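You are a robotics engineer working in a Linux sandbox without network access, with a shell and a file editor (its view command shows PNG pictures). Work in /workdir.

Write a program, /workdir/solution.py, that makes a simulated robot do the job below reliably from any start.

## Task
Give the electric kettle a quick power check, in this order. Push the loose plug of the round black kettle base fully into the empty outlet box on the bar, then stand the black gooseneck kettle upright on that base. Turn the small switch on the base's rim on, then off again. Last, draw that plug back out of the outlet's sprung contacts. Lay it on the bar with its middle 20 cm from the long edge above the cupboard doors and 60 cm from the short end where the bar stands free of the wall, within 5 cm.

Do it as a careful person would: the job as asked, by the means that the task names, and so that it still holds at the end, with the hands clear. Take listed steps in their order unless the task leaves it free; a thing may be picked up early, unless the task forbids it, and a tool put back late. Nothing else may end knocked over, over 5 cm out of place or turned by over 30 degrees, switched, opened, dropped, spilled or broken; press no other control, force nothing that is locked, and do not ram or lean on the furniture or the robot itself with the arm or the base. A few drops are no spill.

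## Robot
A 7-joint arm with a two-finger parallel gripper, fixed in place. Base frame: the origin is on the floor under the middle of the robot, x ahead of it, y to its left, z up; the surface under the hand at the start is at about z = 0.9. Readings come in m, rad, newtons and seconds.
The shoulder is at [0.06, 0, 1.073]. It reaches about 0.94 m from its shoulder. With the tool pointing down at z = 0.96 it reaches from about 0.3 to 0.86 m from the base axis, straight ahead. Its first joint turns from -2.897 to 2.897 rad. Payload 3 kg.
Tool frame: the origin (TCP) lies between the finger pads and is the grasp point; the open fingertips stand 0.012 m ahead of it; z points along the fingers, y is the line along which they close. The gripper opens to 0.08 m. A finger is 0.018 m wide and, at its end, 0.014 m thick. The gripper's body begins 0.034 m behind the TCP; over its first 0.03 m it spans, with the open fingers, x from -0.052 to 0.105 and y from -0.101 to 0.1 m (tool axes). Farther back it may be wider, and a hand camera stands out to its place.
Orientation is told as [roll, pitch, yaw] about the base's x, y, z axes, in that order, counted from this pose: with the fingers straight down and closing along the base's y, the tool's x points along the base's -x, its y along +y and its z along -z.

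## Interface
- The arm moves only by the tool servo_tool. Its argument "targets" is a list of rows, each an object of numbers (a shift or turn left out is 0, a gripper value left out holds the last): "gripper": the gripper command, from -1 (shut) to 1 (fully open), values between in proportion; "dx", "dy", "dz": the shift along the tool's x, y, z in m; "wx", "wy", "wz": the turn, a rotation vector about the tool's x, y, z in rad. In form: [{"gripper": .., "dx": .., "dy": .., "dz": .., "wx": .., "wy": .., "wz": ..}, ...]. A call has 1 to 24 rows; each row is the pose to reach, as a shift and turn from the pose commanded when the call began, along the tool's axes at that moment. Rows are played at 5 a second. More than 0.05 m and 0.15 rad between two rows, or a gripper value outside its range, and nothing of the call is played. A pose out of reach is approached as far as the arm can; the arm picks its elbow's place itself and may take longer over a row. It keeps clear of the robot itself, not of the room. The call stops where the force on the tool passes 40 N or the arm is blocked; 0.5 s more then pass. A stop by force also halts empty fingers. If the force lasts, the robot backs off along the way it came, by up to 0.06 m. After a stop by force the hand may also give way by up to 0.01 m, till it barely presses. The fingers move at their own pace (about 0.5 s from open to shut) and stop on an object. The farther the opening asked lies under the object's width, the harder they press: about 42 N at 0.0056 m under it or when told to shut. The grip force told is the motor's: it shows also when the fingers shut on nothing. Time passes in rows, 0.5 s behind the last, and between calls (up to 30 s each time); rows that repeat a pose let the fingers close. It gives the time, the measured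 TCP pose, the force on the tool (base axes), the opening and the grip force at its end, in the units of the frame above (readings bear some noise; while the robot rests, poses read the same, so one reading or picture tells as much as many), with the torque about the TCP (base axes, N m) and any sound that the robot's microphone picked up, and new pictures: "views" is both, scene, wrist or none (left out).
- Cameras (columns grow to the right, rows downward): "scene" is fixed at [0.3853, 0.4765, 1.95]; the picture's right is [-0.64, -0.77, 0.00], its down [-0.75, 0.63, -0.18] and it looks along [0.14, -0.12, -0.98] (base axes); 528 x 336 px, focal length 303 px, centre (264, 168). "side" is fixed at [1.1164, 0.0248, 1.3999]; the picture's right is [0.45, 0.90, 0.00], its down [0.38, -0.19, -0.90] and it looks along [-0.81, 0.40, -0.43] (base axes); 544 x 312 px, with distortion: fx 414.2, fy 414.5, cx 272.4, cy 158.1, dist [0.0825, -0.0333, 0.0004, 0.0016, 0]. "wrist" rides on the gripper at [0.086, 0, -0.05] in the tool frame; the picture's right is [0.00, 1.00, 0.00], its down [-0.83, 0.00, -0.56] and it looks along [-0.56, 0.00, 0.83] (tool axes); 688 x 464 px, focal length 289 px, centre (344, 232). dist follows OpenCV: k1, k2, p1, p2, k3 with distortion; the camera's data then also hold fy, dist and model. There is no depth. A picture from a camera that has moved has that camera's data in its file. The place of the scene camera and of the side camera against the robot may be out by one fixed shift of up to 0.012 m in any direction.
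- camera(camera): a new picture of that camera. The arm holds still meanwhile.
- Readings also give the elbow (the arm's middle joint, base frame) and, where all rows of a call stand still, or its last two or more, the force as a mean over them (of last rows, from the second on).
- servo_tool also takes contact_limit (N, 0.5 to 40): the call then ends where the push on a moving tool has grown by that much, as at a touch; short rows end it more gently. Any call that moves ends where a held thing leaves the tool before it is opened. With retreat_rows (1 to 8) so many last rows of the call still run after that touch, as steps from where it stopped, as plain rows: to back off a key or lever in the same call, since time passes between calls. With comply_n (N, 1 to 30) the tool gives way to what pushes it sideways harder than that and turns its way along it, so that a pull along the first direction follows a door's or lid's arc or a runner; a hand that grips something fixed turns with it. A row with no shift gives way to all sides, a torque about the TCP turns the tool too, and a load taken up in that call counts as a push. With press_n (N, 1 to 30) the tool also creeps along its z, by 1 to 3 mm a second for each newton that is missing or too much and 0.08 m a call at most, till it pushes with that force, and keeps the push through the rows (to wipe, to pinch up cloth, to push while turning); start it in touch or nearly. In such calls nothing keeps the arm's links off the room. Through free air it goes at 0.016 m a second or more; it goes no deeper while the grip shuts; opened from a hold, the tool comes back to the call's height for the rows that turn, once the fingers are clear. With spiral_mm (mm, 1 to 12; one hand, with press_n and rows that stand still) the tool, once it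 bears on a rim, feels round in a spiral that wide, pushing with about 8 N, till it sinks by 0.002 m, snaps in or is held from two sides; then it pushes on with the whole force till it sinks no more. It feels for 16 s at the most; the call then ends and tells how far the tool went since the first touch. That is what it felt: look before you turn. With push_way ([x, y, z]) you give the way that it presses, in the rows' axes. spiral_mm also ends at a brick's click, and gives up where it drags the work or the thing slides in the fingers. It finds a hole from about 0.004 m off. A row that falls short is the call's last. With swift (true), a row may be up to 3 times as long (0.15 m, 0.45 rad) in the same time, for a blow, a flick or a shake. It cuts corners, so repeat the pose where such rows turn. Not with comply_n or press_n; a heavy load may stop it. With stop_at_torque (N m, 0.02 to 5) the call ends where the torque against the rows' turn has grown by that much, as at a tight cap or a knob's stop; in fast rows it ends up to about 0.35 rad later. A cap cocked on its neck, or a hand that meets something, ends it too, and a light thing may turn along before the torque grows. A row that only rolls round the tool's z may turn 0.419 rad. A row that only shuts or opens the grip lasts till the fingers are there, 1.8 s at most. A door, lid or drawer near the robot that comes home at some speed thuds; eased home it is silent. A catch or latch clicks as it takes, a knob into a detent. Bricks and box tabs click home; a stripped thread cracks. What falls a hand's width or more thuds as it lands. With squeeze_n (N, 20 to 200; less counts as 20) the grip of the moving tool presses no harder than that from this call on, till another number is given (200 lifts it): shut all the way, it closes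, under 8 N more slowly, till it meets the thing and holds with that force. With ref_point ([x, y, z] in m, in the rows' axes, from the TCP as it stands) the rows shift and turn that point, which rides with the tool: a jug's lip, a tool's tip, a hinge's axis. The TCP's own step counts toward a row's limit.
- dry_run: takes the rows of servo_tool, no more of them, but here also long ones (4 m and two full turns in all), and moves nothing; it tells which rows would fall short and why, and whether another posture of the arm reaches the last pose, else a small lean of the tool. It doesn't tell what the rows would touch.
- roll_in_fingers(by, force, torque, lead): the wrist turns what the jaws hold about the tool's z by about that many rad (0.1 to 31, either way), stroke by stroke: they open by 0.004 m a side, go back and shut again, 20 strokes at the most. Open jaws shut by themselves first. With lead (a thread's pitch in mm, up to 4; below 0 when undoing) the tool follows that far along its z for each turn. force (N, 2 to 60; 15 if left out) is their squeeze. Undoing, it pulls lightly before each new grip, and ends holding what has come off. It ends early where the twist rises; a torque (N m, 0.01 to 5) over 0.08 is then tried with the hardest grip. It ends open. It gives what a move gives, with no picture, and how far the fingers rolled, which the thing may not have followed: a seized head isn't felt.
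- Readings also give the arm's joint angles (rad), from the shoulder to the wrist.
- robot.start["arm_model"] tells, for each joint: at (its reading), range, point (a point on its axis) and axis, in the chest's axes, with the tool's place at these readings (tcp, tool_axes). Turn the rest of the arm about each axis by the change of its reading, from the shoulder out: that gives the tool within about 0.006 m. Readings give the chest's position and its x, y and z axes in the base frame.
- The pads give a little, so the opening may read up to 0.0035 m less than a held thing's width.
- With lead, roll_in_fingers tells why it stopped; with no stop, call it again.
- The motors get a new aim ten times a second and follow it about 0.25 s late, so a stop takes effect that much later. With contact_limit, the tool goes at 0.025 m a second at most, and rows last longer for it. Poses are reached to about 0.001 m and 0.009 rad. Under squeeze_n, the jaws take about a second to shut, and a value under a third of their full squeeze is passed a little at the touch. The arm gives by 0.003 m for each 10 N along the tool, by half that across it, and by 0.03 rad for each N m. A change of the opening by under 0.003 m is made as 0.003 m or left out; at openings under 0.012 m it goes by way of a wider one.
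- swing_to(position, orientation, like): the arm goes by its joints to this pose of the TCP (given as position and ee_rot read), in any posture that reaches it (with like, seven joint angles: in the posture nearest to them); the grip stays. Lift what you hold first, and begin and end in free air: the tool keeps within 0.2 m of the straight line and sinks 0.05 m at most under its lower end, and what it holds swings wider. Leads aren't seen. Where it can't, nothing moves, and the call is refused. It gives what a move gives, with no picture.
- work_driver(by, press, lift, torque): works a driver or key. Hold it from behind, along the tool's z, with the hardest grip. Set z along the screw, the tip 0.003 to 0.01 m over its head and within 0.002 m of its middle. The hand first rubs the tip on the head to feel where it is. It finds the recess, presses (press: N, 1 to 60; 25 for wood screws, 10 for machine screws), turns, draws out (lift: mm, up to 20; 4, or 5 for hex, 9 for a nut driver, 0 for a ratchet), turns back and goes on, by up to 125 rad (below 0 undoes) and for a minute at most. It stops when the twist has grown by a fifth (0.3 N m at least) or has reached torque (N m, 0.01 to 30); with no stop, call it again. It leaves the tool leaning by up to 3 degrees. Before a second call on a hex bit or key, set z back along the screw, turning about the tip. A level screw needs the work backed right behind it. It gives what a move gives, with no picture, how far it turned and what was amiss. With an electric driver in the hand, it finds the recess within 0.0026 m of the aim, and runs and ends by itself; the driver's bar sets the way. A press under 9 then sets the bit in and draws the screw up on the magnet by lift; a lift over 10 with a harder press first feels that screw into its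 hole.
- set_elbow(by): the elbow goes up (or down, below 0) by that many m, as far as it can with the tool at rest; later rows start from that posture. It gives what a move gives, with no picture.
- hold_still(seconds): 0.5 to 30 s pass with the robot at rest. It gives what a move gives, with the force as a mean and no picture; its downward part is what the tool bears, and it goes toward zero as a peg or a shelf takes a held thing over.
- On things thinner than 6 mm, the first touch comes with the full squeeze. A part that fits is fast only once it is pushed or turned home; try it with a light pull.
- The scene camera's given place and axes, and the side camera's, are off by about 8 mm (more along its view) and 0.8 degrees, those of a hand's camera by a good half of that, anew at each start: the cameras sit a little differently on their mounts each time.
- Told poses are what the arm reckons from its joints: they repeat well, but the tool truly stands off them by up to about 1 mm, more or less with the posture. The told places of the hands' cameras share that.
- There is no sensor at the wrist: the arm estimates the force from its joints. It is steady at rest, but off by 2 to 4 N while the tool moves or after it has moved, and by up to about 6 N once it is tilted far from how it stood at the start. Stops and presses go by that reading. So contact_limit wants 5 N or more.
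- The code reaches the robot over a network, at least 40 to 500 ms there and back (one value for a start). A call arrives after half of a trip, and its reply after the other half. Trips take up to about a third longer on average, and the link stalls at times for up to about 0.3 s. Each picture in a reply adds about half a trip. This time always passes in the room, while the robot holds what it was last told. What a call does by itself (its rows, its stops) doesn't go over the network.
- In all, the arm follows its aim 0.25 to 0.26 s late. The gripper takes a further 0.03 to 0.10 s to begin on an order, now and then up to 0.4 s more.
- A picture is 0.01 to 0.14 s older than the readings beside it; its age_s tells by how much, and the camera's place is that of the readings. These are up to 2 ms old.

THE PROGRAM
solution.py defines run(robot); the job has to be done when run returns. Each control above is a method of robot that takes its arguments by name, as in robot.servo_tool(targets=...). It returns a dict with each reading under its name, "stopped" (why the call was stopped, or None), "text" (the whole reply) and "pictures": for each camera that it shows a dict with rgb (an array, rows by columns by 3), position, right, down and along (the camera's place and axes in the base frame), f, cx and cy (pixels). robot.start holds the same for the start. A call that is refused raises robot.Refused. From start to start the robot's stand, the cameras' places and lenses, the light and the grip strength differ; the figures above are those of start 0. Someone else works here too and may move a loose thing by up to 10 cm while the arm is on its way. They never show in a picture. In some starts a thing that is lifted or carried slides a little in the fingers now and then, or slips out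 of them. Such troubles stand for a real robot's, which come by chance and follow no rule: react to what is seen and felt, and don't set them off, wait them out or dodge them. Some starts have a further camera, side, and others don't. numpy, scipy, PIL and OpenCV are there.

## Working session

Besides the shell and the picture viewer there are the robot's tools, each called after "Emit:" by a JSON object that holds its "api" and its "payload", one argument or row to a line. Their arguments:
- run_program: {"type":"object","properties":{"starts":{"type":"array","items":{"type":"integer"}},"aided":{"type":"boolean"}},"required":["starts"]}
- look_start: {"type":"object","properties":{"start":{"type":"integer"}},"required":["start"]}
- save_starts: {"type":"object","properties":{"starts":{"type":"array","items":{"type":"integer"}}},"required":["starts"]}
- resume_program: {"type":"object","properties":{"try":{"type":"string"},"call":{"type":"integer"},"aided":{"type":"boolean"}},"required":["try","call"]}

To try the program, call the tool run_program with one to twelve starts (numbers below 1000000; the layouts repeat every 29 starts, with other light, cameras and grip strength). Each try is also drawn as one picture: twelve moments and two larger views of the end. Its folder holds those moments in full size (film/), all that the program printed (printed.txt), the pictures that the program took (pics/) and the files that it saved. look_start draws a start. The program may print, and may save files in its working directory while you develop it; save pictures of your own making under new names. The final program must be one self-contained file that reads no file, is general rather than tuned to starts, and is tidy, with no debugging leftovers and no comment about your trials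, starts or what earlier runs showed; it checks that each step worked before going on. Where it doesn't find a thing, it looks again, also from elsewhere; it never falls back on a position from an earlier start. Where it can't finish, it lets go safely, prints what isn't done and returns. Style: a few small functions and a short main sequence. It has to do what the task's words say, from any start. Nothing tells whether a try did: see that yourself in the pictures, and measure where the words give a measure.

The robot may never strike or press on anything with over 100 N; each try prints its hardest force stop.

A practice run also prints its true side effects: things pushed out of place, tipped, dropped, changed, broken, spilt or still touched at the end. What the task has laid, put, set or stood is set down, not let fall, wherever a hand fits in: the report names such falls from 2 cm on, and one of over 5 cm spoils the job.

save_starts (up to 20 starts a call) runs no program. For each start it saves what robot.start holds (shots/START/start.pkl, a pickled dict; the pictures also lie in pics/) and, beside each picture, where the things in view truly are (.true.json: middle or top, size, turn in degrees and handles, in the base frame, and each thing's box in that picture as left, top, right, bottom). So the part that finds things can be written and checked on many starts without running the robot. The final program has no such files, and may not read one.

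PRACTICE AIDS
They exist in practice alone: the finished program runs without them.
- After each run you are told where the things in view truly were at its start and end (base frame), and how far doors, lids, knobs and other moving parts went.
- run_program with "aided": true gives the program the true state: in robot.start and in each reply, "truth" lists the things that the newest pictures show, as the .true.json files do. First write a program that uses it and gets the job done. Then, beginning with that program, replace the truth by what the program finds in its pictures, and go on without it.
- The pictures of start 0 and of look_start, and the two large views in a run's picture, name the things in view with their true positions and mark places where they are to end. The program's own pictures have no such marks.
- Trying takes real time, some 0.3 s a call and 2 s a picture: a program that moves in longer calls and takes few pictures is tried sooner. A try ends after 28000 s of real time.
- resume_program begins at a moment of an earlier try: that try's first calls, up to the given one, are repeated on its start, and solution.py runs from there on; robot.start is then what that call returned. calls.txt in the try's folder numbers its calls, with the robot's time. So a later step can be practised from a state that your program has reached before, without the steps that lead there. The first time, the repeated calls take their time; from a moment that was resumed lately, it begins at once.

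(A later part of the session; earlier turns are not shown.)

```bash
cd /workdir && cmp final.py solution.py && echo same && wc -l solution.py && ls && ls runs | tail -30
```

```text
same
746 solution.py
aided_body.py
arm_dev.py
base_dev.py
cal0.py
cal1.py
col_dev.py
data_dev.py
fin_dev.py
final.py
good1_dev.py
kin_dev.py
lib_dev.py
logs_dev.py
mont.py
pics
rect.py
runs
shim_dev.py
shots
show_dev.py
sim_dev.py
solution.py
start0
sum_dev.py
tune_dev.py
vis_dev.py
016_start3
016_start4
017_start10
017_start11
017_start6
017_start7
017_start8
017_start9
018_start12
018_start13
019_start12
019_start14
019_start15
019_start16
019_start17
019_start18
020_start101
020_start102
020_start103
020_start104
020_start105
020_start106
020_start107
020_start108
020_start109
020_start110
020_start111
020_start112
021_start10
021_start8
```

```bash
cd /workdir && sed -n 1,400p solution.py
```

```text
"""Power check of a kettle: plug in, kettle on its base, switch on and off, unplug, lay the plug down.

All things are found with the wrist camera: the outlet by its two holes, which also calibrate that camera,
and the black things by fitting the outlines of simple solid models to their silhouettes.
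"""
import itertools
from collections import namedtuple
from types import SimpleNamespace

import cv2
import numpy as np
from numpy.linalg import norm
from scipy.ndimage import map_coordinates
from scipy.optimize import least_squares
from scipy.spatial.transform import Rotation

BAR = 0.9
SURVEY_HEIGHT, CLEAR_HEIGHT = 1.37, 1.2
FROM_LONG_EDGE, FROM_SHORT_END = 0.2, 0.6
ATTEMPTS = 4
# The tool's azimuth, radius, yaw and lean for each view of the overview.
SURVEY = [(1.0, 0.45, 1.0, -12), (0.5, 0.4, 0.3, -5), (0.0, 0.42, -0.1, -15), (-0.45, 0.45, -0.9, -15),
          (0.35, 0.55, 1.2, -10)]
UP = np.array([0.0, 0.0, 1.0])


class Setback(Exception):
    """Something did not go as it should; the step has to begin again."""


def require(condition, otherwise):
    if not condition:
        raise Setback(otherwise)


# Geometry

class Pose:
    """A place p and axes R. Calling it maps points from its own frame to the outer one."""

    def __init__(self, p=(0, 0, 0), R=np.eye(3)):
        self.p, self.R = np.array(p, float), R

    def __call__(self, points):
        return np.asarray(points) @ self.R.T + self.p

    def __matmul__(self, other):
        return Pose(self(other.p), self.R @ other.R)

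    def __add__(self, shift):
        return Pose(self.p + shift, self.R)

    def inverse(self):
        return Pose(-self.p @ self.R, self.R.T)

    def moved(self, twist):
        return self @ Pose(twist[:3], Rotation.from_rotvec(twist[3:]).as_matrix())

    def twist_to(self, other):
        step = self.inverse() @ other
        return np.r_[step.p, Rotation.from_matrix(step.R).as_rotvec()]

    def backed(self, distance):
        return self + self.R[:, 2] * -distance


def turned(yaw=0.0, pitch=0.0, roll=0.0):
    return Rotation.from_euler('xyz', [roll, pitch, yaw]).as_matrix()


def heading(vector):
    return np.arctan2(vector[1], vector[0])


def way(yaw):
    return np.array([np.cos(yaw), np.sin(yaw), 0.0])


def lean(yaw=0.0, degrees=0.0):
    """Tool axes: the fingers point down and lean toward yaw, with the camera on the lower side."""
    return turned(yaw, -np.radians(degrees)) @ np.diag([-1.0, 1.0, -1.0])


def lean_over(yaw, degrees):
    """The same with the camera on the upper side."""
    return lean(yaw + np.pi, -degrees)


def tool_pose(reply):
    return Pose(reply['position'], turned(*reply['ee_rot'][::-1]) @ lean())


def camera_pose(picture):
    return Pose(picture['position'], np.c_[picture['right'], picture['down'], picture['along']])


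# Shapes: lists of convex parts, each a cloud of points

def box(x, y, z):
    return np.array(list(itertools.product(x, y, z)))


def rounded(half, radius, middle=(0, 0, 0)):
    ball = np.array([turned(a, b)[:, 0] for a in np.arange(16) * np.pi / 8 for b in np.arange(-4, 5) * np.pi / 8])
    return middle + ball * radius + np.sign(ball.round(6) + 1e-9) * (np.array(half) - radius)


def lathe(*profile):
    ring = np.array([way(a) for a in np.arange(48) * np.pi / 24])
    return np.concatenate([ring * radius + UP * z for radius, z in profile])


def tube(*knots):
    balls = [rounded([radius] * 3, radius, (x, 0, z)) for x, z, radius in knots]
    return [np.r_[a, b] for a, b in zip(balls, balls[1:])]


FINGER = [box((-0.012, 0.012), (-0.002, 0.018), (-0.009, 0.014)),
          np.r_[box((-0.012, 0.012), (0.003, 0.018), [0]), box((-0.014, 0.014), (0.01, 0.032), [-0.04])]]

# Outlet: the origin is between the holes, x points out of the face.
HOLE_HEIGHT, HOLE_SPACING = 0.062, 0.019
HOLES = box([0], (-HOLE_SPACING / 2, HOLE_SPACING / 2), [0])
SEAT = Pose((0.013, 0, 0), turned(pitch=np.pi / 2))
PULL_GRIP = Pose((0.016, 0, 0.011), lean_over(np.pi, 15))

# Plug: the origin is the middle of the body, x points to the cord, the pins point along -z.
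PLUG_BODY = [rounded((0.020, 0.018, 0.012), 0.0066)]
PLUG_NECK = tube((0.018, 0.002, 0.0056), (0.029, 0.002, 0.0056))
PINS = [np.concatenate([rounded([0.0021] * 3, 0.0021, hole - UP * z) for z in (0.011, 0.029)]) for hole in HOLES]
PLUG_WIDTH, PIN_LENGTH, CORD_LENGTH = 0.036, 0.019, 0.36
PLUG_GRIP = Pose((0, 0, 0.0055), lean(0, 30))

# Base: the origin is on the bar under its middle, x points to the switch.
DISC = [lathe((0.082, 0.001), (0.083, 0.022))]
SWITCH = [box((0.075, 0.1175), (-0.029, 0.029), (0.0, 0.0095)), box((0.088, 0.126), (-0.0125, 0.0125), (0.0225, 0.0265))]
PLATE_HEIGHT = 0.018
SWITCH_TOUCH = Pose((0.118, 0, 0.0424), lean(np.pi, 30))
SWITCH_GRIP = Pose((0.117, 0, 0.0285), lean(np.pi, 32))
SWITCH_HINGE, SWITCH_THROW = Pose((0.092, 0, 0.025)), np.radians(15)

# Kettle: the origin is the middle of its foot, x points to the spout.
BELLY = [(0.070, 0.002), (0.0708, 0.02), (0.0695, 0.031), (0.0662, 0.044), (0.0573, 0.074), (0.0477, 0.104),
         (0.0441, 0.129), (0.0419, 0.149)]
POT = [lathe(*BELLY[:4]), *(lathe(*BELLY[i:i + 2]) for i in range(3, 7)),
       lathe((0.043, 0.146), (0.043, 0.152), (0.01, 0.159)), lathe((0.0141, 0.165), (0.0141, 0.174))]
HANDLE = tube((-0.115, 0.042, 0.010), (-0.112, 0.088, 0.0124), (-0.103, 0.124, 0.010))
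SPOUT = tube((0.090, 0.03, 0.005), (0.101, 0.089, 0.0045), (0.1095, 0.132, 0.004), (0.134, 0.133, 0.0035))
KETTLE_GRIP = Pose((-0.0885, 0, 0.098), lean_over(0, 80))
HANDLE_ASIDE = 0.62  # rad off the line to the robot: room for the wrist, and the switch stays free

# core: the part that is fitted first; waist, radius: the height and size of its dark patch as seen from above;
# rests: how it can lie on the bar; slack, play: how freely it shifts and turns there and between the fingers.
Thing = namedtuple('Thing', 'name shape core waist radius rests slack play')
STANDING = [0.01, 0.01, 0.0005, 0, 0, 0.2]
BASE = Thing('base', DISC + SWITCH, DISC, 0.015, 0.078, [Pose()], STANDING, None)
KETTLE = Thing('kettle', POT + HANDLE + SPOUT, POT, 0.04, 0.06, [Pose()], STANDING,
               [0.004, 0.003, 0.004, 0.03, 0.06, 0.02])
PLUG = Thing('plug', PLUG_BODY + PLUG_NECK, PLUG_BODY, 0.03, 0.016,
             [Pose(UP * 0.031), Pose(UP * 0.027, turned(pitch=0.5))], [0.01, 0.01, 0.003, 0.05, 0.2, 0.2],
             [0.003, 0.0002, 0.003, 0.002, 0.04, 0.002])
SLIDES = [Pose((x, 0, z), turned(pitch=pitch)) for pitch in (0, -0.09, 0.09)
          for x, z in ((0, 0), (0.005, 0), (-0.005, 0), (0, 0.005), (0, -0.005))]


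# Seeing

class View:
    """A wrist picture. All views share one mount: the correction of the camera's told pose."""

    def __init__(self, reply, mount):
        picture = reply['pictures']['wrist']
        self.mount, self.told = mount, camera_pose(picture)
        self.focal, self.centre = picture['f'], np.array([picture['cx'], picture['cy']]) - 0.5
        self.grey = cv2.GaussianBlur(picture['rgb'].mean(2).astype(np.float32), (0, 0), 0.7) + 4
        tool, half = tool_pose(reply), reply['finger_gap'] / 2
        self.clear = 1 - self.cover([tool((part + [0, half, 0]) * [1, side, 1]) for part in FINGER for side in (-1, 1)])

    def camera(self):
        return self.told.moved(self.mount)

    def project(self, points):
        seen = self.camera().inverse()(points)
        return seen[..., :2] / np.maximum(seen[..., 2:], 5e-3) * self.focal + self.centre

    def on_level(self, pixels, z):
        camera = self.camera()
        rays = np.c_[(pixels - self.centre) / self.focal, np.ones(len(pixels))] @ camera.R.T
        return camera.p + rays * (z - camera.p[2]) / np.minimum(rays[:, 2:], -1e-3)

    def cover(self, parts):
        mask = np.zeros(self.grey.shape, np.float32)
        for part in parts:
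            cv2.fillConvexPoly(mask, cv2.convexHull(self.project(part).round().astype(np.int32)), 1)
        return mask


def sample(image, pixels):
    return map_coordinates(image, [pixels[..., 1], pixels[..., 0]], order=1)


def dark_dots(view):
    """Pixel centres of the dark dots on a light ground that could be an outlet's holes."""
    around = cv2.morphologyEx(view.grey, cv2.MORPH_CLOSE, np.ones((19, 19)))
    depth = (1 - view.grey / around) * (around > 0.6 * np.percentile(view.grey, 80)) * view.clear
    depth -= np.clip(0.08 / (view.told.p[2] - BAR - HOLE_HEIGHT), 0.17, 0.4)
    _, labels, stats, centres = cv2.connectedComponentsWithStats((depth > 0).astype(np.uint8))
    distance = norm(view.on_level(centres, BAR + HOLE_HEIGHT) - view.camera().p, axis=1)
    size = stats[:, 2:4].max(1) * distance / view.focal
    dots = []
    for label in np.flatnonzero((size > 0.002) & (size < 0.013)):
        rows, columns = np.nonzero(labels == label)
        dots.append(np.average([columns, rows], axis=1, weights=depth[rows, columns]))
    return np.reshape(dots, (-1, 2))


def hole_pairs(view):
    """Pairs of dots spaced like the holes, each with the outlet's pose that it stands for."""
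    dots = dark_dots(view)
    places = view.on_level(dots, BAR + HOLE_HEIGHT)
    for i, j in itertools.permutations(range(len(dots)), 2):
        span = places[j] - places[i]
        if abs(norm(span) - HOLE_SPACING) < 0.003 and np.cross(span, UP) @ (view.told.p - places[i]) > 0:
            yield dots[[i, j]], Pose(places[[i, j]].mean(0), turned(heading(span) - np.pi / 2))


def sightings_of(outlet, pairs):
    def distance(pair):
        return norm(outlet.twist_to(pair[1]) / ([0.03] * 3 + [0.35] * 3))

    nearest = {view: min(found, key=distance) for view, found in pairs.items() if found}
    return {view: pair[0] for view, pair in nearest.items() if distance(pair) < 1}


def find_outlet(views, least):
    """The empty outlet, if so many views agree on it. Adjusts the camera's mount to what they show."""
    pairs = {view: list(hole_pairs(view)) for view in views}
    guesses = [pair[1] for view in views[::-1] for pair in pairs[view]]
    guess = max(guesses, key=lambda pose: len(sightings_of(pose, pairs)), default=None)
    sightings, mount = sightings_of(guess, pairs), views[0].mount
    require(len(sightings) >= least, 'the empty outlet was not found')

    def misfit(x):
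        mount[:] = x[:6]
        holes = Pose(x[6:9], turned(x[9]))(HOLES)
        errors = [(view.project(holes) - dots).ravel() for view, dots in sightings.items()]
        return np.concatenate(errors + [x[:6] * 40, [(x[8] - BAR - HOLE_HEIGHT) * 400]])

    x = np.r_[mount, guess.p, heading(guess.R[:, 0])]
    for scale in (5, 0.7):
        x = least_squares(misfit, x, loss='cauchy', f_scale=scale, x_scale=0.01).x
    mount[:] = x[:6]
    return Pose(x[6:9], turned(x[9]))


def placed(shape, pose):
    return [pose(part) for part in shape]


def outline(view, parts, hidden):
    """Points on the parts' silhouette that nothing hides, with their outward normals in the picture."""
    points, normals = [], []
    for part in parts:
        pixels = view.project(part)
        loop = cv2.convexHull(pixels.astype(np.float32), returnPoints=False)[:, 0]
        loop = np.r_[loop, loop[0]]
        sides = np.diff(pixels[loop], axis=0)
        lengths = norm(sides, axis=1) + 1e-9
        ends = np.cumsum(lengths)
        along = np.arange(0, ends[-1], max(2.5, ends[-1] / 200))
        side = np.searchsorted(ends, along)
        back = ((ends[side] - along) / lengths[side])[:, None]
        points.append(part[loop[side]] * back + part[loop[side + 1]] * (1 - back))
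        normals.append(sides[side, ::-1] * [1, -1] / lengths[side, None])
    points, normals = np.concatenate(points), np.concatenate(normals)
    keep = sample(view.clear * (1 - view.cover([*parts, *hidden])), view.project(points) + 2 * normals) > 0.7
    return points[keep], normals[keep]


def edges(view, parts, reach, hidden):
    """For each outline point, the dark-to-light edge within reach (pixels), and whether it is a clear one."""
    points, normals = outline(view, parts, hidden)
    steps = np.arange(-reach - 2, reach + 2.1, 0.5)
    pixels = view.project(points)
    profiles = sample(view.grey, pixels[:, None] + steps[:, None] * normals[:, None]) + 1
    rise = np.log(profiles[:, 8:] / profiles[:, :-8])
    best = np.argmax(rise * (1 - 0.4 * np.abs(steps[4:-4]) / reach), axis=1)
    window = np.take_along_axis(profiles, best[:, None] + np.arange(9), axis=1)
    slope = np.maximum(np.diff(window), 0) ** 2 + 1e-9
    offsets = steps[best] + 0.25 + 0.5 * (slope * np.arange(8)).sum(1) / slope.sum(1)
    return points, normals, pixels + offsets[:, None] * normals, window[:, -1] > 1.15 * window[:, 0]


def match(views, shape, pose, hidden=(), within=1.5):
    """The share of the outline that lies on an edge."""
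    hits = []
    for view in views:
        points, _, found, clear = edges(view, placed(shape, pose), 2 * within, hidden)
        hits.extend(clear & (norm(found - view.project(points), axis=1) < within))
    return np.sum(hits) / max(len(hits), 30)


def fit(views, shape, pose, slack, hidden=(), reaches=(12, 8, 4, 3)):
    """The pose near the given one that lays the outline on the edges."""
    x = np.zeros(6)
    for reach in reaches:
        now = pose.moved(x * slack)
        marks = [edges(view, placed(shape, now), reach, hidden) for view in views]

        def misfit(x):
            move = pose.moved(x * slack) @ now.inverse()
            errors = np.concatenate([((view.project(move(points)) - found) * normals).sum(1) * clear
                                     for view, (points, normals, found, clear) in zip(views, marks)])
            return np.r_[np.arctan(errors * 3 / reach) * reach / 3, x]

        x = least_squares(misfit, x, method='lm', max_nfev=40).x
    return pose.moved(x * slack)


CELL = 0.005
GRID = np.stack(np.meshgrid(np.arange(-0.1, 1.1, CELL), np.arange(-1.1, 1.2, CELL), [0], indexing='ij'), -1)[:, :, 0]


def plan(views, z):
    """A map of the log brightness on the level z, masked where no view shows it."""
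    layers = []
    for view in views:
        pixels = view.project(GRID + UP * z)
        layers.append(np.ma.array(np.log(sample(view.grey, pixels) + 1), mask=sample(view.clear, pixels) < 0.99))
    return np.ma.median(np.ma.stack(layers), axis=0)


def blur(image, kernel):
    weight = cv2.filter2D(1.0 - np.ma.getmaskarray(image), -1, kernel / kernel.sum())
    return np.ma.array(cv2.filter2D(image.filled(0), -1, kernel / kernel.sum()), mask=weight < 0.6) / weight


def dark_spots(views, thing, near, within):
    """The places on the bar with the clearest dark patches of the thing's size."""
    light = plan(views, BAR + thing.waist)
    size = int(thing.radius / CELL) + 6
    beyond = np.hypot(*np.ogrid[-size:size + 1, -size:size + 1]) * CELL - thing.radius
    score = (blur(light, (beyond > 0.01) & (beyond < 0.025)) - blur(light, beyond < 0)).filled(0)
    score *= norm(GRID[..., :2] - near[:2], axis=2) < within
    for _ in range(3):
        spot = GRID.reshape(-1, 3)[score.argmax()]
        if score.max() > 0.2:
            yield spot + UP * BAR
        score *= norm(GRID - spot, axis=2) > 1.5 * thing.radius


def find(views, thing, near, within):
    """The pose of a thing that rests on the bar, or None."""
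    poses = []
    for spot, rest in itertools.product(dark_spots(views, thing, near, within), thing.rests):
        pose = fit(views, thing.core, Pose(spot) @ rest, [0.02, 0.02, 0, 0, 0, 0], reaches=(20, 10, 5))
        turns = [Pose(pose.p, turned(yaw) @ pose.R) for yaw in np.arange(24) * np.pi / 12]
        turns.sort(key=lambda turn: -match(views, thing.shape, turn, within=3))
        poses += [fit(views, thing.shape, turn, thing.slack) for turn in turns[:3]]
    best = max(poses, key=lambda pose: match(views, thing.shape, pose), default=None)
    return best if best and match(views, thing.shape, best) > 0.7 else None


def find_long_edge(light, on_bar):
    """The bar's edge between the robot and a point on the bar; x points into the bar."""
    slope = np.stack([cv2.Sobel(light, -1, *order, ksize=5) for order in ((0, 1), (1, 0))], -1)
    steep = norm(np.nan_to_num(slope), axis=2) > 10
    places, slopes = GRID[steep], slope[steep] / norm(slope[steep], axis=1)[:, None]
    lines = []
    for yaw in heading(on_bar) + np.radians(np.arange(-80, 80, 0.25)):
        depth = places @ way(yaw)
        along = (slopes @ way(yaw)[:2] > 0.95) & (depth > 0.05) & (depth < on_bar @ way(yaw) - 0.05)
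        votes = np.convolve(np.bincount((depth[along] / CELL).astype(int), minlength=3), [1, 2, 1], 'same')
        lines.append((votes.max(), yaw, (votes.argmax() + 0.5) * CELL))
    votes, yaw, depth = max(lines)
    require(votes > 100, 'the long edge of the bar was not found')
    return Pose(way(yaw) * depth + UP * BAR, turned(yaw))


def find_goal(views, on_bar):
    """The plug's last place, measured from the corner where the light bar top ends over the dark floor."""
    light = plan(views, BAR).filled(np.nan)
    edge = find_long_edge(light, on_bar)
    along = np.arange(-1.2, 1.2, CELL)
    strip = sample(light, (edge(box([0.02], along, [0])) - GRID[0, 0])[:, 1::-1] / CELL)
    strip[strip == 0] = np.nan
    total = np.cumsum(np.nan_to_num(strip - np.nanpercentile(strip, 75) + 0.9))
    dark_before, dark_after = total[0] - total.min(), total.max() - total[-1]
    require(max(dark_before, dark_after) > 5, 'the free end of the bar was not found')
    end, inward = (total.argmin(), 1) if dark_before > dark_after else (total.argmax(), -1)
    return edge([FROM_LONG_EDGE, along[end] + inward * FROM_SHORT_END, 0])


# Moving

class Arm:
    """The robot, its last readings and what it has heard since `heard` was cleared."""

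    def __init__(self, robot):
        self.robot, self.mount, self.heard, self.holding = robot, np.zeros(6), '', False
```

```bash
cd /workdir && sed -n 400,800p solution.py
```

```text
        self.robot, self.mount, self.heard, self.holding = robot, np.zeros(6), '', False
        self.note(robot.start)
        self.lens = self.pose.inverse() @ camera_pose(robot.start['pictures']['wrist'])

    def note(self, reply):
        self.reply, self.pose, self.gap = reply, tool_pose(reply), reply['finger_gap']
        self.heard += ''.join(line for line in reply['text'].splitlines() if line.startswith('heard'))
        return not reply['stopped'] and 'out of reach' not in reply['text']

    def stay(self, rows, **options):
        self.note(self.robot.servo_tool(targets=rows, **options))

    def try_move(self, target, step=0.04, turn=0.13, **options):
        """Goes straight toward the target and tells whether nothing stopped it."""
        for _ in range(4):
            twist = self.pose.twist_to(target)
            count = int(max(norm(twist[:3]) / step, norm(twist[3:]) / turn)) + 1
            rows = [dict(zip(('dx', 'dy', 'dz', 'wx', 'wy', 'wz'), (twist * min(i / count, 1)).tolist()))
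                    for i in range(1, count + 2)]
            free = self.note(self.robot.servo_tool(targets=rows[:24], **options))
            if not free or len(rows) <= 24:
                return free
        return False

    def move(self, target, **options):
        free = self.try_move(target, **options)
        require(free, self.reply['stopped'] or 'a pose is out of reach')

    def swing(self, target, elbow=0.0, wrist=None):
        """Goes by the joints to a posture with the elbow up, rolled to the right by `elbow`."""
        azimuth, angles = heading(target.p), Rotation.from_matrix(target.R @ lean()).as_euler('xyz')
        wrist = wrist or (0.0, 1.4, (azimuth - angles[2] + 3.9) % (2 * np.pi) - 3.9)
        reply = self.robot.swing_to(position=target.p.tolist(), orientation=angles.tolist(),
                                    like=[float(angle) for angle in (azimuth - elbow, 0.2, elbow, 1.8, *wrist)])
        require(self.note(reply) and reply['elbow'][2] > CLEAR_HEIGHT, 'the arm did not reach a safe posture')

    def shut(self, **options):
        self.stay([{'gripper': -1}] * 4, **options)

    def open(self, gap=0.08):
        for _ in range(3):
            self.stay([{'gripper': gap / 0.04 - 1}] * 3, squeeze_n=200)
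            if self.gap > gap - 0.004:
                self.holding = False
                return
        raise Setback('the fingers did not open')

    def bears_weight(self):
        return self.reply['force'][2] < -7

    def view(self):
        self.stay([{'dx': 0}], views='wrist')
        return View(self.reply, self.mount)

    def look_at(self, point, axes, height):
        """A view centred on the point, with the tool at that height, or as nearly so as the arm reaches."""
        camera = Pose(UP * height, axes) @ self.lens
        centre = camera.p + camera.R[:, 2] * (point[2] - camera.p[2]) / camera.R[2, 2]
        self.try_move(Pose(UP * height + point - centre, axes))
        require(not self.reply['stopped'], self.reply['stopped'])
        return self.view()

    def withdraw(self):
        """Backs out along the fingers, rises clear of everything and stands the open hand upright."""
        if self.pose.p[2] < BAR + 0.15:
            self.move(self.pose.backed(0.06))
        azimuth, radius, height = heading(self.pose.p), norm(self.pose.p[:2]), max(self.pose.p[2], CLEAR_HEIGHT)
        steeper = Rotation.from_rotvec(np.cross(UP, self.pose.R[:, 2]) * 0.3).as_matrix()
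        self.move(Pose(way(azimuth) * min(radius, 0.7) + UP * height, steeper @ self.pose.R))
        self.open()
        self.swing(Pose(way(azimuth) * np.clip(radius, 0.45, 0.6) + UP * height, lean(azimuth)))

    def let_go(self):
        """Sets down whatever the hand still holds, and gets clear."""
        if self.holding and (self.gap > 0.02 or self.bears_weight()):
            self.try_move(self.pose + UP * -0.045, step=0.004, contact_limit=8)
        if self.gap < 0.044:
            self.open(0.08 if self.gap < 0.02 else 0.06)
        self.withdraw()


# Handling

def locate(arm, scene, thing, last):
    """Finds a thing anew at its last place; failing that, all round the base, from higher up and other sides."""
    tilt = np.clip((norm(last.p[:2]) - 0.68) * 100, -10, 25)
    for height, turns, near, within in ((1.16, (-0.4, 0.4), last.p, 0.05), (1.26, (0.7, 0, -0.7), scene.base.p, 0.4)):
        views = [arm.look_at(last.p, lean(heading(last.p) + turn, tilt), height) for turn in turns]
        pose = find(views, thing, near, within)
        if pose:
            return pose, views
    raise Setback(f'the {thing.name} was not found')


def grasp(arm, thing, pose, grip, views, hidden=()):
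    """Aims anew from close by, brings the fingers round the thing, checks that it is still there and shuts them."""
    arm.move((pose @ grip).backed(0.08), step=0.025)
    view = arm.view()
    pose = fit([*views, view], thing.shape, pose, thing.slack, hidden, reaches=(6, 4, 3))
    require(match([view], thing.core, pose, hidden, within=3) > 0.6, f'the {thing.name} has moved')
    arm.move(pose @ grip, step=0.005, contact_limit=12)
    require(match([arm.view()], thing.core, pose, hidden, within=6) > 0.5, f'the {thing.name} has moved')
    arm.shut()
    arm.holding = True


def in_hand(arm, view, thing, grip, details=()):
    """The tool's pose in the frame of the held thing, which may have slid since it was held by that grip."""
    poses = [fit([view], thing.core, arm.pose @ slide @ grip.inverse(), thing.play) for slide in SLIDES]
    matches = np.array([match([view], thing.core, pose) for pose in poses])
    pose = poses[np.argmax(matches > matches.max() - 0.04)]
    pose = fit([view], [*thing.core, *details], pose, thing.play, reaches=(6, 4, 3))
    return pose.inverse() @ arm.pose if matches.max() > 0.5 else grip


def require_plug(arm):
    require(abs(arm.gap - PLUG_WIDTH) < 0.005, 'the plug is not in the fingers')


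def take_plug(arm, scene):
    """Picks the plug up from the bar. The elbow is rolled so that the forearm stays high at the outlet."""
    scene.plug, views = locate(arm, scene, PLUG, scene.plug)
    arm.open(0.064)
    above = (scene.plug @ PLUG_GRIP).backed(0.1).p[:2]
    arm.swing(Pose([*above, CLEAR_HEIGHT - 0.03], lean(heading(scene.plug.R[:, 0]), 10)), elbow=0.45)
    grasp(arm, PLUG, scene.plug, PLUG_GRIP, views)
    require_plug(arm)
    arm.move(arm.pose + UP * 0.025, step=0.01)


def carry_plug(arm, target):
    """Carries the plug low over the bar; it is turned half way with the hand upright."""
    start, end = ((heading(pose.R[:, 1]) % (2 * np.pi) - np.pi / 2) for pose in (arm.pose, target))
    middle = (arm.pose.p + target.p) / 2
    arm.move(Pose([*middle[:2], BAR + 0.076], lean((start + end) / 2)), step=0.02)
    arm.move(target, step=0.02)
    require_plug(arm)


def lay_plug(arm, scene, spot):
    """Sets the held plug down on its pins, with its cord along the outlet's face toward the base."""
    across = scene.outlet.R[:, 1]
    over = Pose([*spot[:2], BAR + 0.058], lean(heading(across * ((scene.base.p - spot) @ across)), 32))
    carry_plug(arm, over)
    scene.plug = Pose(over.p - UP * 0.03)
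    require(not arm.try_move(over + UP * -0.035, step=0.003, contact_limit=7), 'the plug did not touch the bar')
    arm.open(0.06)


def insert(arm, scene):
    """Lines the held plug up with the holes and pushes it home; tells whether it snapped in."""
    view = arm.view()
    scene.outlet = find_outlet([*scene.views, view], 4)
    out, grip = scene.outlet.R[:, 0], in_hand(arm, view, PLUG, PLUG_GRIP)
    arm.move(scene.outlet @ SEAT @ grip + out * (PIN_LENGTH + 0.007), step=0.01)
    home = scene.outlet @ SEAT @ in_hand(arm, arm.view(), PLUG, grip, PINS)
    arm.move(home + out * (PIN_LENGTH + 0.004), step=0.01)
    require_plug(arm)
    arm.heard = ''
    if arm.try_move(home + out * (PIN_LENGTH - 0.005), step=0.002, contact_limit=8):
        arm.try_move(home + out * -0.012, step=0.003, contact_limit=33)
    else:
        arm.stay([{'dx': 0}] * 3, press_n=30, spiral_mm=4, push_way=(-out @ arm.pose.R).tolist())
    if 'snap' not in arm.heard:
        arm.move(arm.pose + out * (0.045 - (arm.pose.p - home.p) @ out), step=0.004)
    return 'snap' in arm.heard


def pull_plug(arm, scene):
    """Draws the plug straight out, gripping it from above so that the forearm clears the kettle."""
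    grip, out = scene.outlet @ PULL_GRIP, scene.outlet.R[:, 0]
    arm.swing(grip + out * 0.07 + UP * 0.25)
    arm.open(0.06)
    arm.move(grip.backed(0.1))
    arm.move(grip.backed(0.025))
    arm.move(grip, step=0.004, contact_limit=12)
    arm.shut()
    require_plug(arm)
    arm.heard, scene.plug = '', scene.outlet @ SEAT + out * 0.04
    arm.try_move(arm.pose + out * 0.035, step=0.003)
    arm.holding = scene.unplugged = 'pop' in arm.heard
    require(scene.unplugged, 'the plug did not come out')
    require_plug(arm)


def hold_kettle_over(arm, place, grip, height):
    """Brings the held kettle level over a place; gives the grip as it then is, and the view that shows it."""
    arm.move(place @ grip + UP * height, step=0.012)
    view = arm.view()
    require(arm.bears_weight(), 'the kettle is not in the hand')
    return in_hand(arm, view, KETTLE, grip), view


def set_kettle(arm, place, grip):
    """Lowers the held kettle until the place bears it, and lets go."""
    grip, _ = hold_kettle_over(arm, place, grip, 0.012)
    arm.move(place @ grip + UP * 0.008, step=0.005)
    arm.try_move(place @ grip + UP * -0.008, step=0.002, contact_limit=8)
    arm.open()


def inspect_kettle(arm, scene):
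    """Looks at the kettle and the base under it from two sides."""
    place = scene.base.p
    views = [arm.look_at(place, lean(heading(place) + turn, 10), CLEAR_HEIGHT - 0.02) for turn in (0.3, -0.8)]
    base = placed(BASE.shape, scene.base)
    scene.kettle = fit(views, KETTLE.shape, scene.kettle, [0.01, 0.01, 0.003, 0.05, 0.05, 0.1], base)
    scene.base = fit(views, BASE.shape, scene.base, BASE.slack, placed(KETTLE.shape, scene.kettle))
    scene.on_base = match(views, KETTLE.shape, scene.kettle, base, within=3) > 0.6
    return views


def press_switch(arm, scene):
    """Presses the switch's paddle down with the shut fingertips."""
    touch = scene.base @ SWITCH_TOUCH
    arm.shut()
    arm.move(touch + UP * 0.008, step=0.015)
    arm.heard = ''
    for depth in (0.008, 0.012):
        if 'click' not in arm.heard:
            arm.try_move(touch + UP * -depth, step=0.002, contact_limit=28)
    scene.switched_on = 'click' in arm.heard
    arm.move(touch + UP * 0.015)
    require(scene.switched_on, 'the switch did not click')


def lift_switch(arm, scene):
    """Pinches the switch's paddle and turns it back up about its hinge."""
    grip, hinge = scene.base @ SWITCH_GRIP, scene.base @ SWITCH_HINGE
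    arm.open(0.048)
    arm.move(grip.backed(0.025))
    arm.heard = ''
    arm.move(grip, step=0.01)
    arm.shut(squeeze_n=30)
    for share in (0.5, 1.0, 1.25):
        if 'click' not in arm.heard:
            arm.try_move(hinge @ Pose(R=turned(pitch=-SWITCH_THROW * share)) @ hinge.inverse() @ grip, turn=0.04)
    arm.open(0.048)
    require('click' in arm.heard, 'the switch did not click back')


# The steps of the job

def survey(arm, scene):
    """Finds the outlet, the base, the kettle, the plug and the plug's last place."""
    arm.move(Pose([*arm.pose.p[:2], SURVEY_HEIGHT], arm.pose.R))
    shift, overview = next(scene.sweeps), []
    for azimuth, radius, yaw, tilt in SURVEY:
        arm.move(Pose(way(azimuth + shift) * radius + UP * SURVEY_HEIGHT, lean(yaw + shift, tilt)))
        overview.append(arm.view())
    outlet = find_outlet(overview, 2)
    scene.views = overview + [arm.look_at(outlet.p, lean(heading(-outlet.R[:, 0]) + turn, tilt), height)
                              for turn, tilt, height in ((0.7, 18, 1.1), (-0.5, 22, 1.06))]
    scene.outlet = find_outlet(scene.views, 4)
    scene.base, scene.kettle = (find(overview, thing, np.zeros(3), 1.05) for thing in (BASE, KETTLE))
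    require(scene.base and scene.kettle, 'the kettle or its base was not found')
    scene.plug = find(overview, PLUG, scene.base.p, CORD_LENGTH)
    require(scene.plug, 'the plug was not found')
    scene.goal = find_goal(overview, scene.base.p)


def plug_in(arm, scene):
    take_plug(arm, scene)
    carry_plug(arm, scene.outlet @ SEAT @ PLUG_GRIP + scene.outlet.R[:, 0] * 0.05)
    if not (insert(arm, scene) or insert(arm, scene)):
        lay_plug(arm, scene, scene.plug.p)
        raise Setback('the plug did not go in')
    arm.open(0.06)
    arm.move(arm.pose.backed(0.03))
    view, seat = arm.view(), scene.outlet @ SEAT
    plug = fit([view], PLUG.core, seat, [0.002, 0.002, 0.002, 0, 0, 0], reaches=(6, 4, 3))
    require(match([view], PLUG.core, plug) > 0.5 and norm(plug.p - seat.p) < 0.005, 'the plug is not in the outlet')


def stand_kettle(arm, scene):
    if scene.on_base:
        views = inspect_kettle(arm, scene)
    else:
        scene.base, _ = locate(arm, scene, BASE, scene.base)
        scene.kettle, views = locate(arm, scene, KETTLE, scene.kettle)
    arm.swing(scene.kettle @ Pose((-0.22, 0, 0.25), lean_over(0, 65)), wrist=(2.0, 0.9, 0.55))
    grasp(arm, KETTLE, scene.kettle, KETTLE_GRIP, views, placed(BASE.shape, scene.base))
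    grip, _ = hold_kettle_over(arm, scene.kettle, KETTLE_GRIP, BAR + 0.04 - scene.kettle.p[2])
    place = Pose(scene.base.p + UP * PLATE_HEIGHT, turned(heading(scene.base.p) + HANDLE_ASIDE))
    grip, view = hold_kettle_over(arm, place, grip, 0.022)
    if match([view], BASE.shape, scene.base, placed(KETTLE.shape, arm.pose @ grip.inverse()), within=3) < 0.6:
        set_kettle(arm, scene.kettle, hold_kettle_over(arm, scene.kettle, grip, 0.04)[0])
        raise Setback('the base has moved')
    scene.kettle, scene.on_base = place, True
    set_kettle(arm, place, grip)
    arm.withdraw()
    inspect_kettle(arm, scene)
    require(scene.on_base and norm((scene.kettle.p - scene.base.p)[:2]) < 0.007 and scene.kettle.R[2, 2] > np.cos(0.05),
            'the kettle does not stand upright on the middle of its base')


def work_switch(arm, scene):
    near = (scene.base @ SWITCH_TOUCH).backed(0.09)
    arm.swing(Pose([*near.p[:2], CLEAR_HEIGHT], lean(heading(near.R[:, 2]), 10)), elbow=-0.3)
    arm.move(near)
    if not scene.switched_on:
        press_switch(arm, scene)
    lift_switch(arm, scene)


def put_plug_away(arm, scene):
    (take_plug if scene.unplugged else pull_plug)(arm, scene)
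    lay_plug(arm, scene, scene.goal)
    arm.withdraw()
    scene.plug, _ = locate(arm, scene, PLUG, scene.plug)
    require(norm((scene.plug.p - scene.goal)[:2]) < 0.035, 'the plug lies too far from its place')


STEPS = [('finding the things', survey),
         ('plugging in', plug_in),
         ('standing the kettle on its base', stand_kettle),
         ('turning the switch on and off', work_switch),
         ('unplugging and laying the plug down', put_plug_away)]


def succeeds(action, arm, *arguments):
    try:
        action(arm, *arguments)
    except (Setback, arm.robot.Refused) as reason:
        print('Setback:', reason)
        return False
    return True


def carry_out(step, arm, scene):
    """Tries a step until its checks hold. After each try the hand lets go and gets clear."""
    for _ in range(ATTEMPTS):
        done = succeeds(step, arm, scene)
        clear = succeeds(Arm.let_go, arm) or succeeds(Arm.let_go, arm)
        if done or not clear:
            return done and clear
    return False


def run(robot):
    arm = Arm(robot)
    scene = SimpleNamespace(sweeps=itertools.cycle((0.0, -0.25, 0.25)), on_base=False, switched_on=False, unplugged=False)
    for index, (_, step) in enumerate(STEPS):
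        if not carry_out(step, arm, scene):
            print('Not done:', '; '.join(name for name, _ in STEPS[index:]))
            return
    print('The power check is done.')
```

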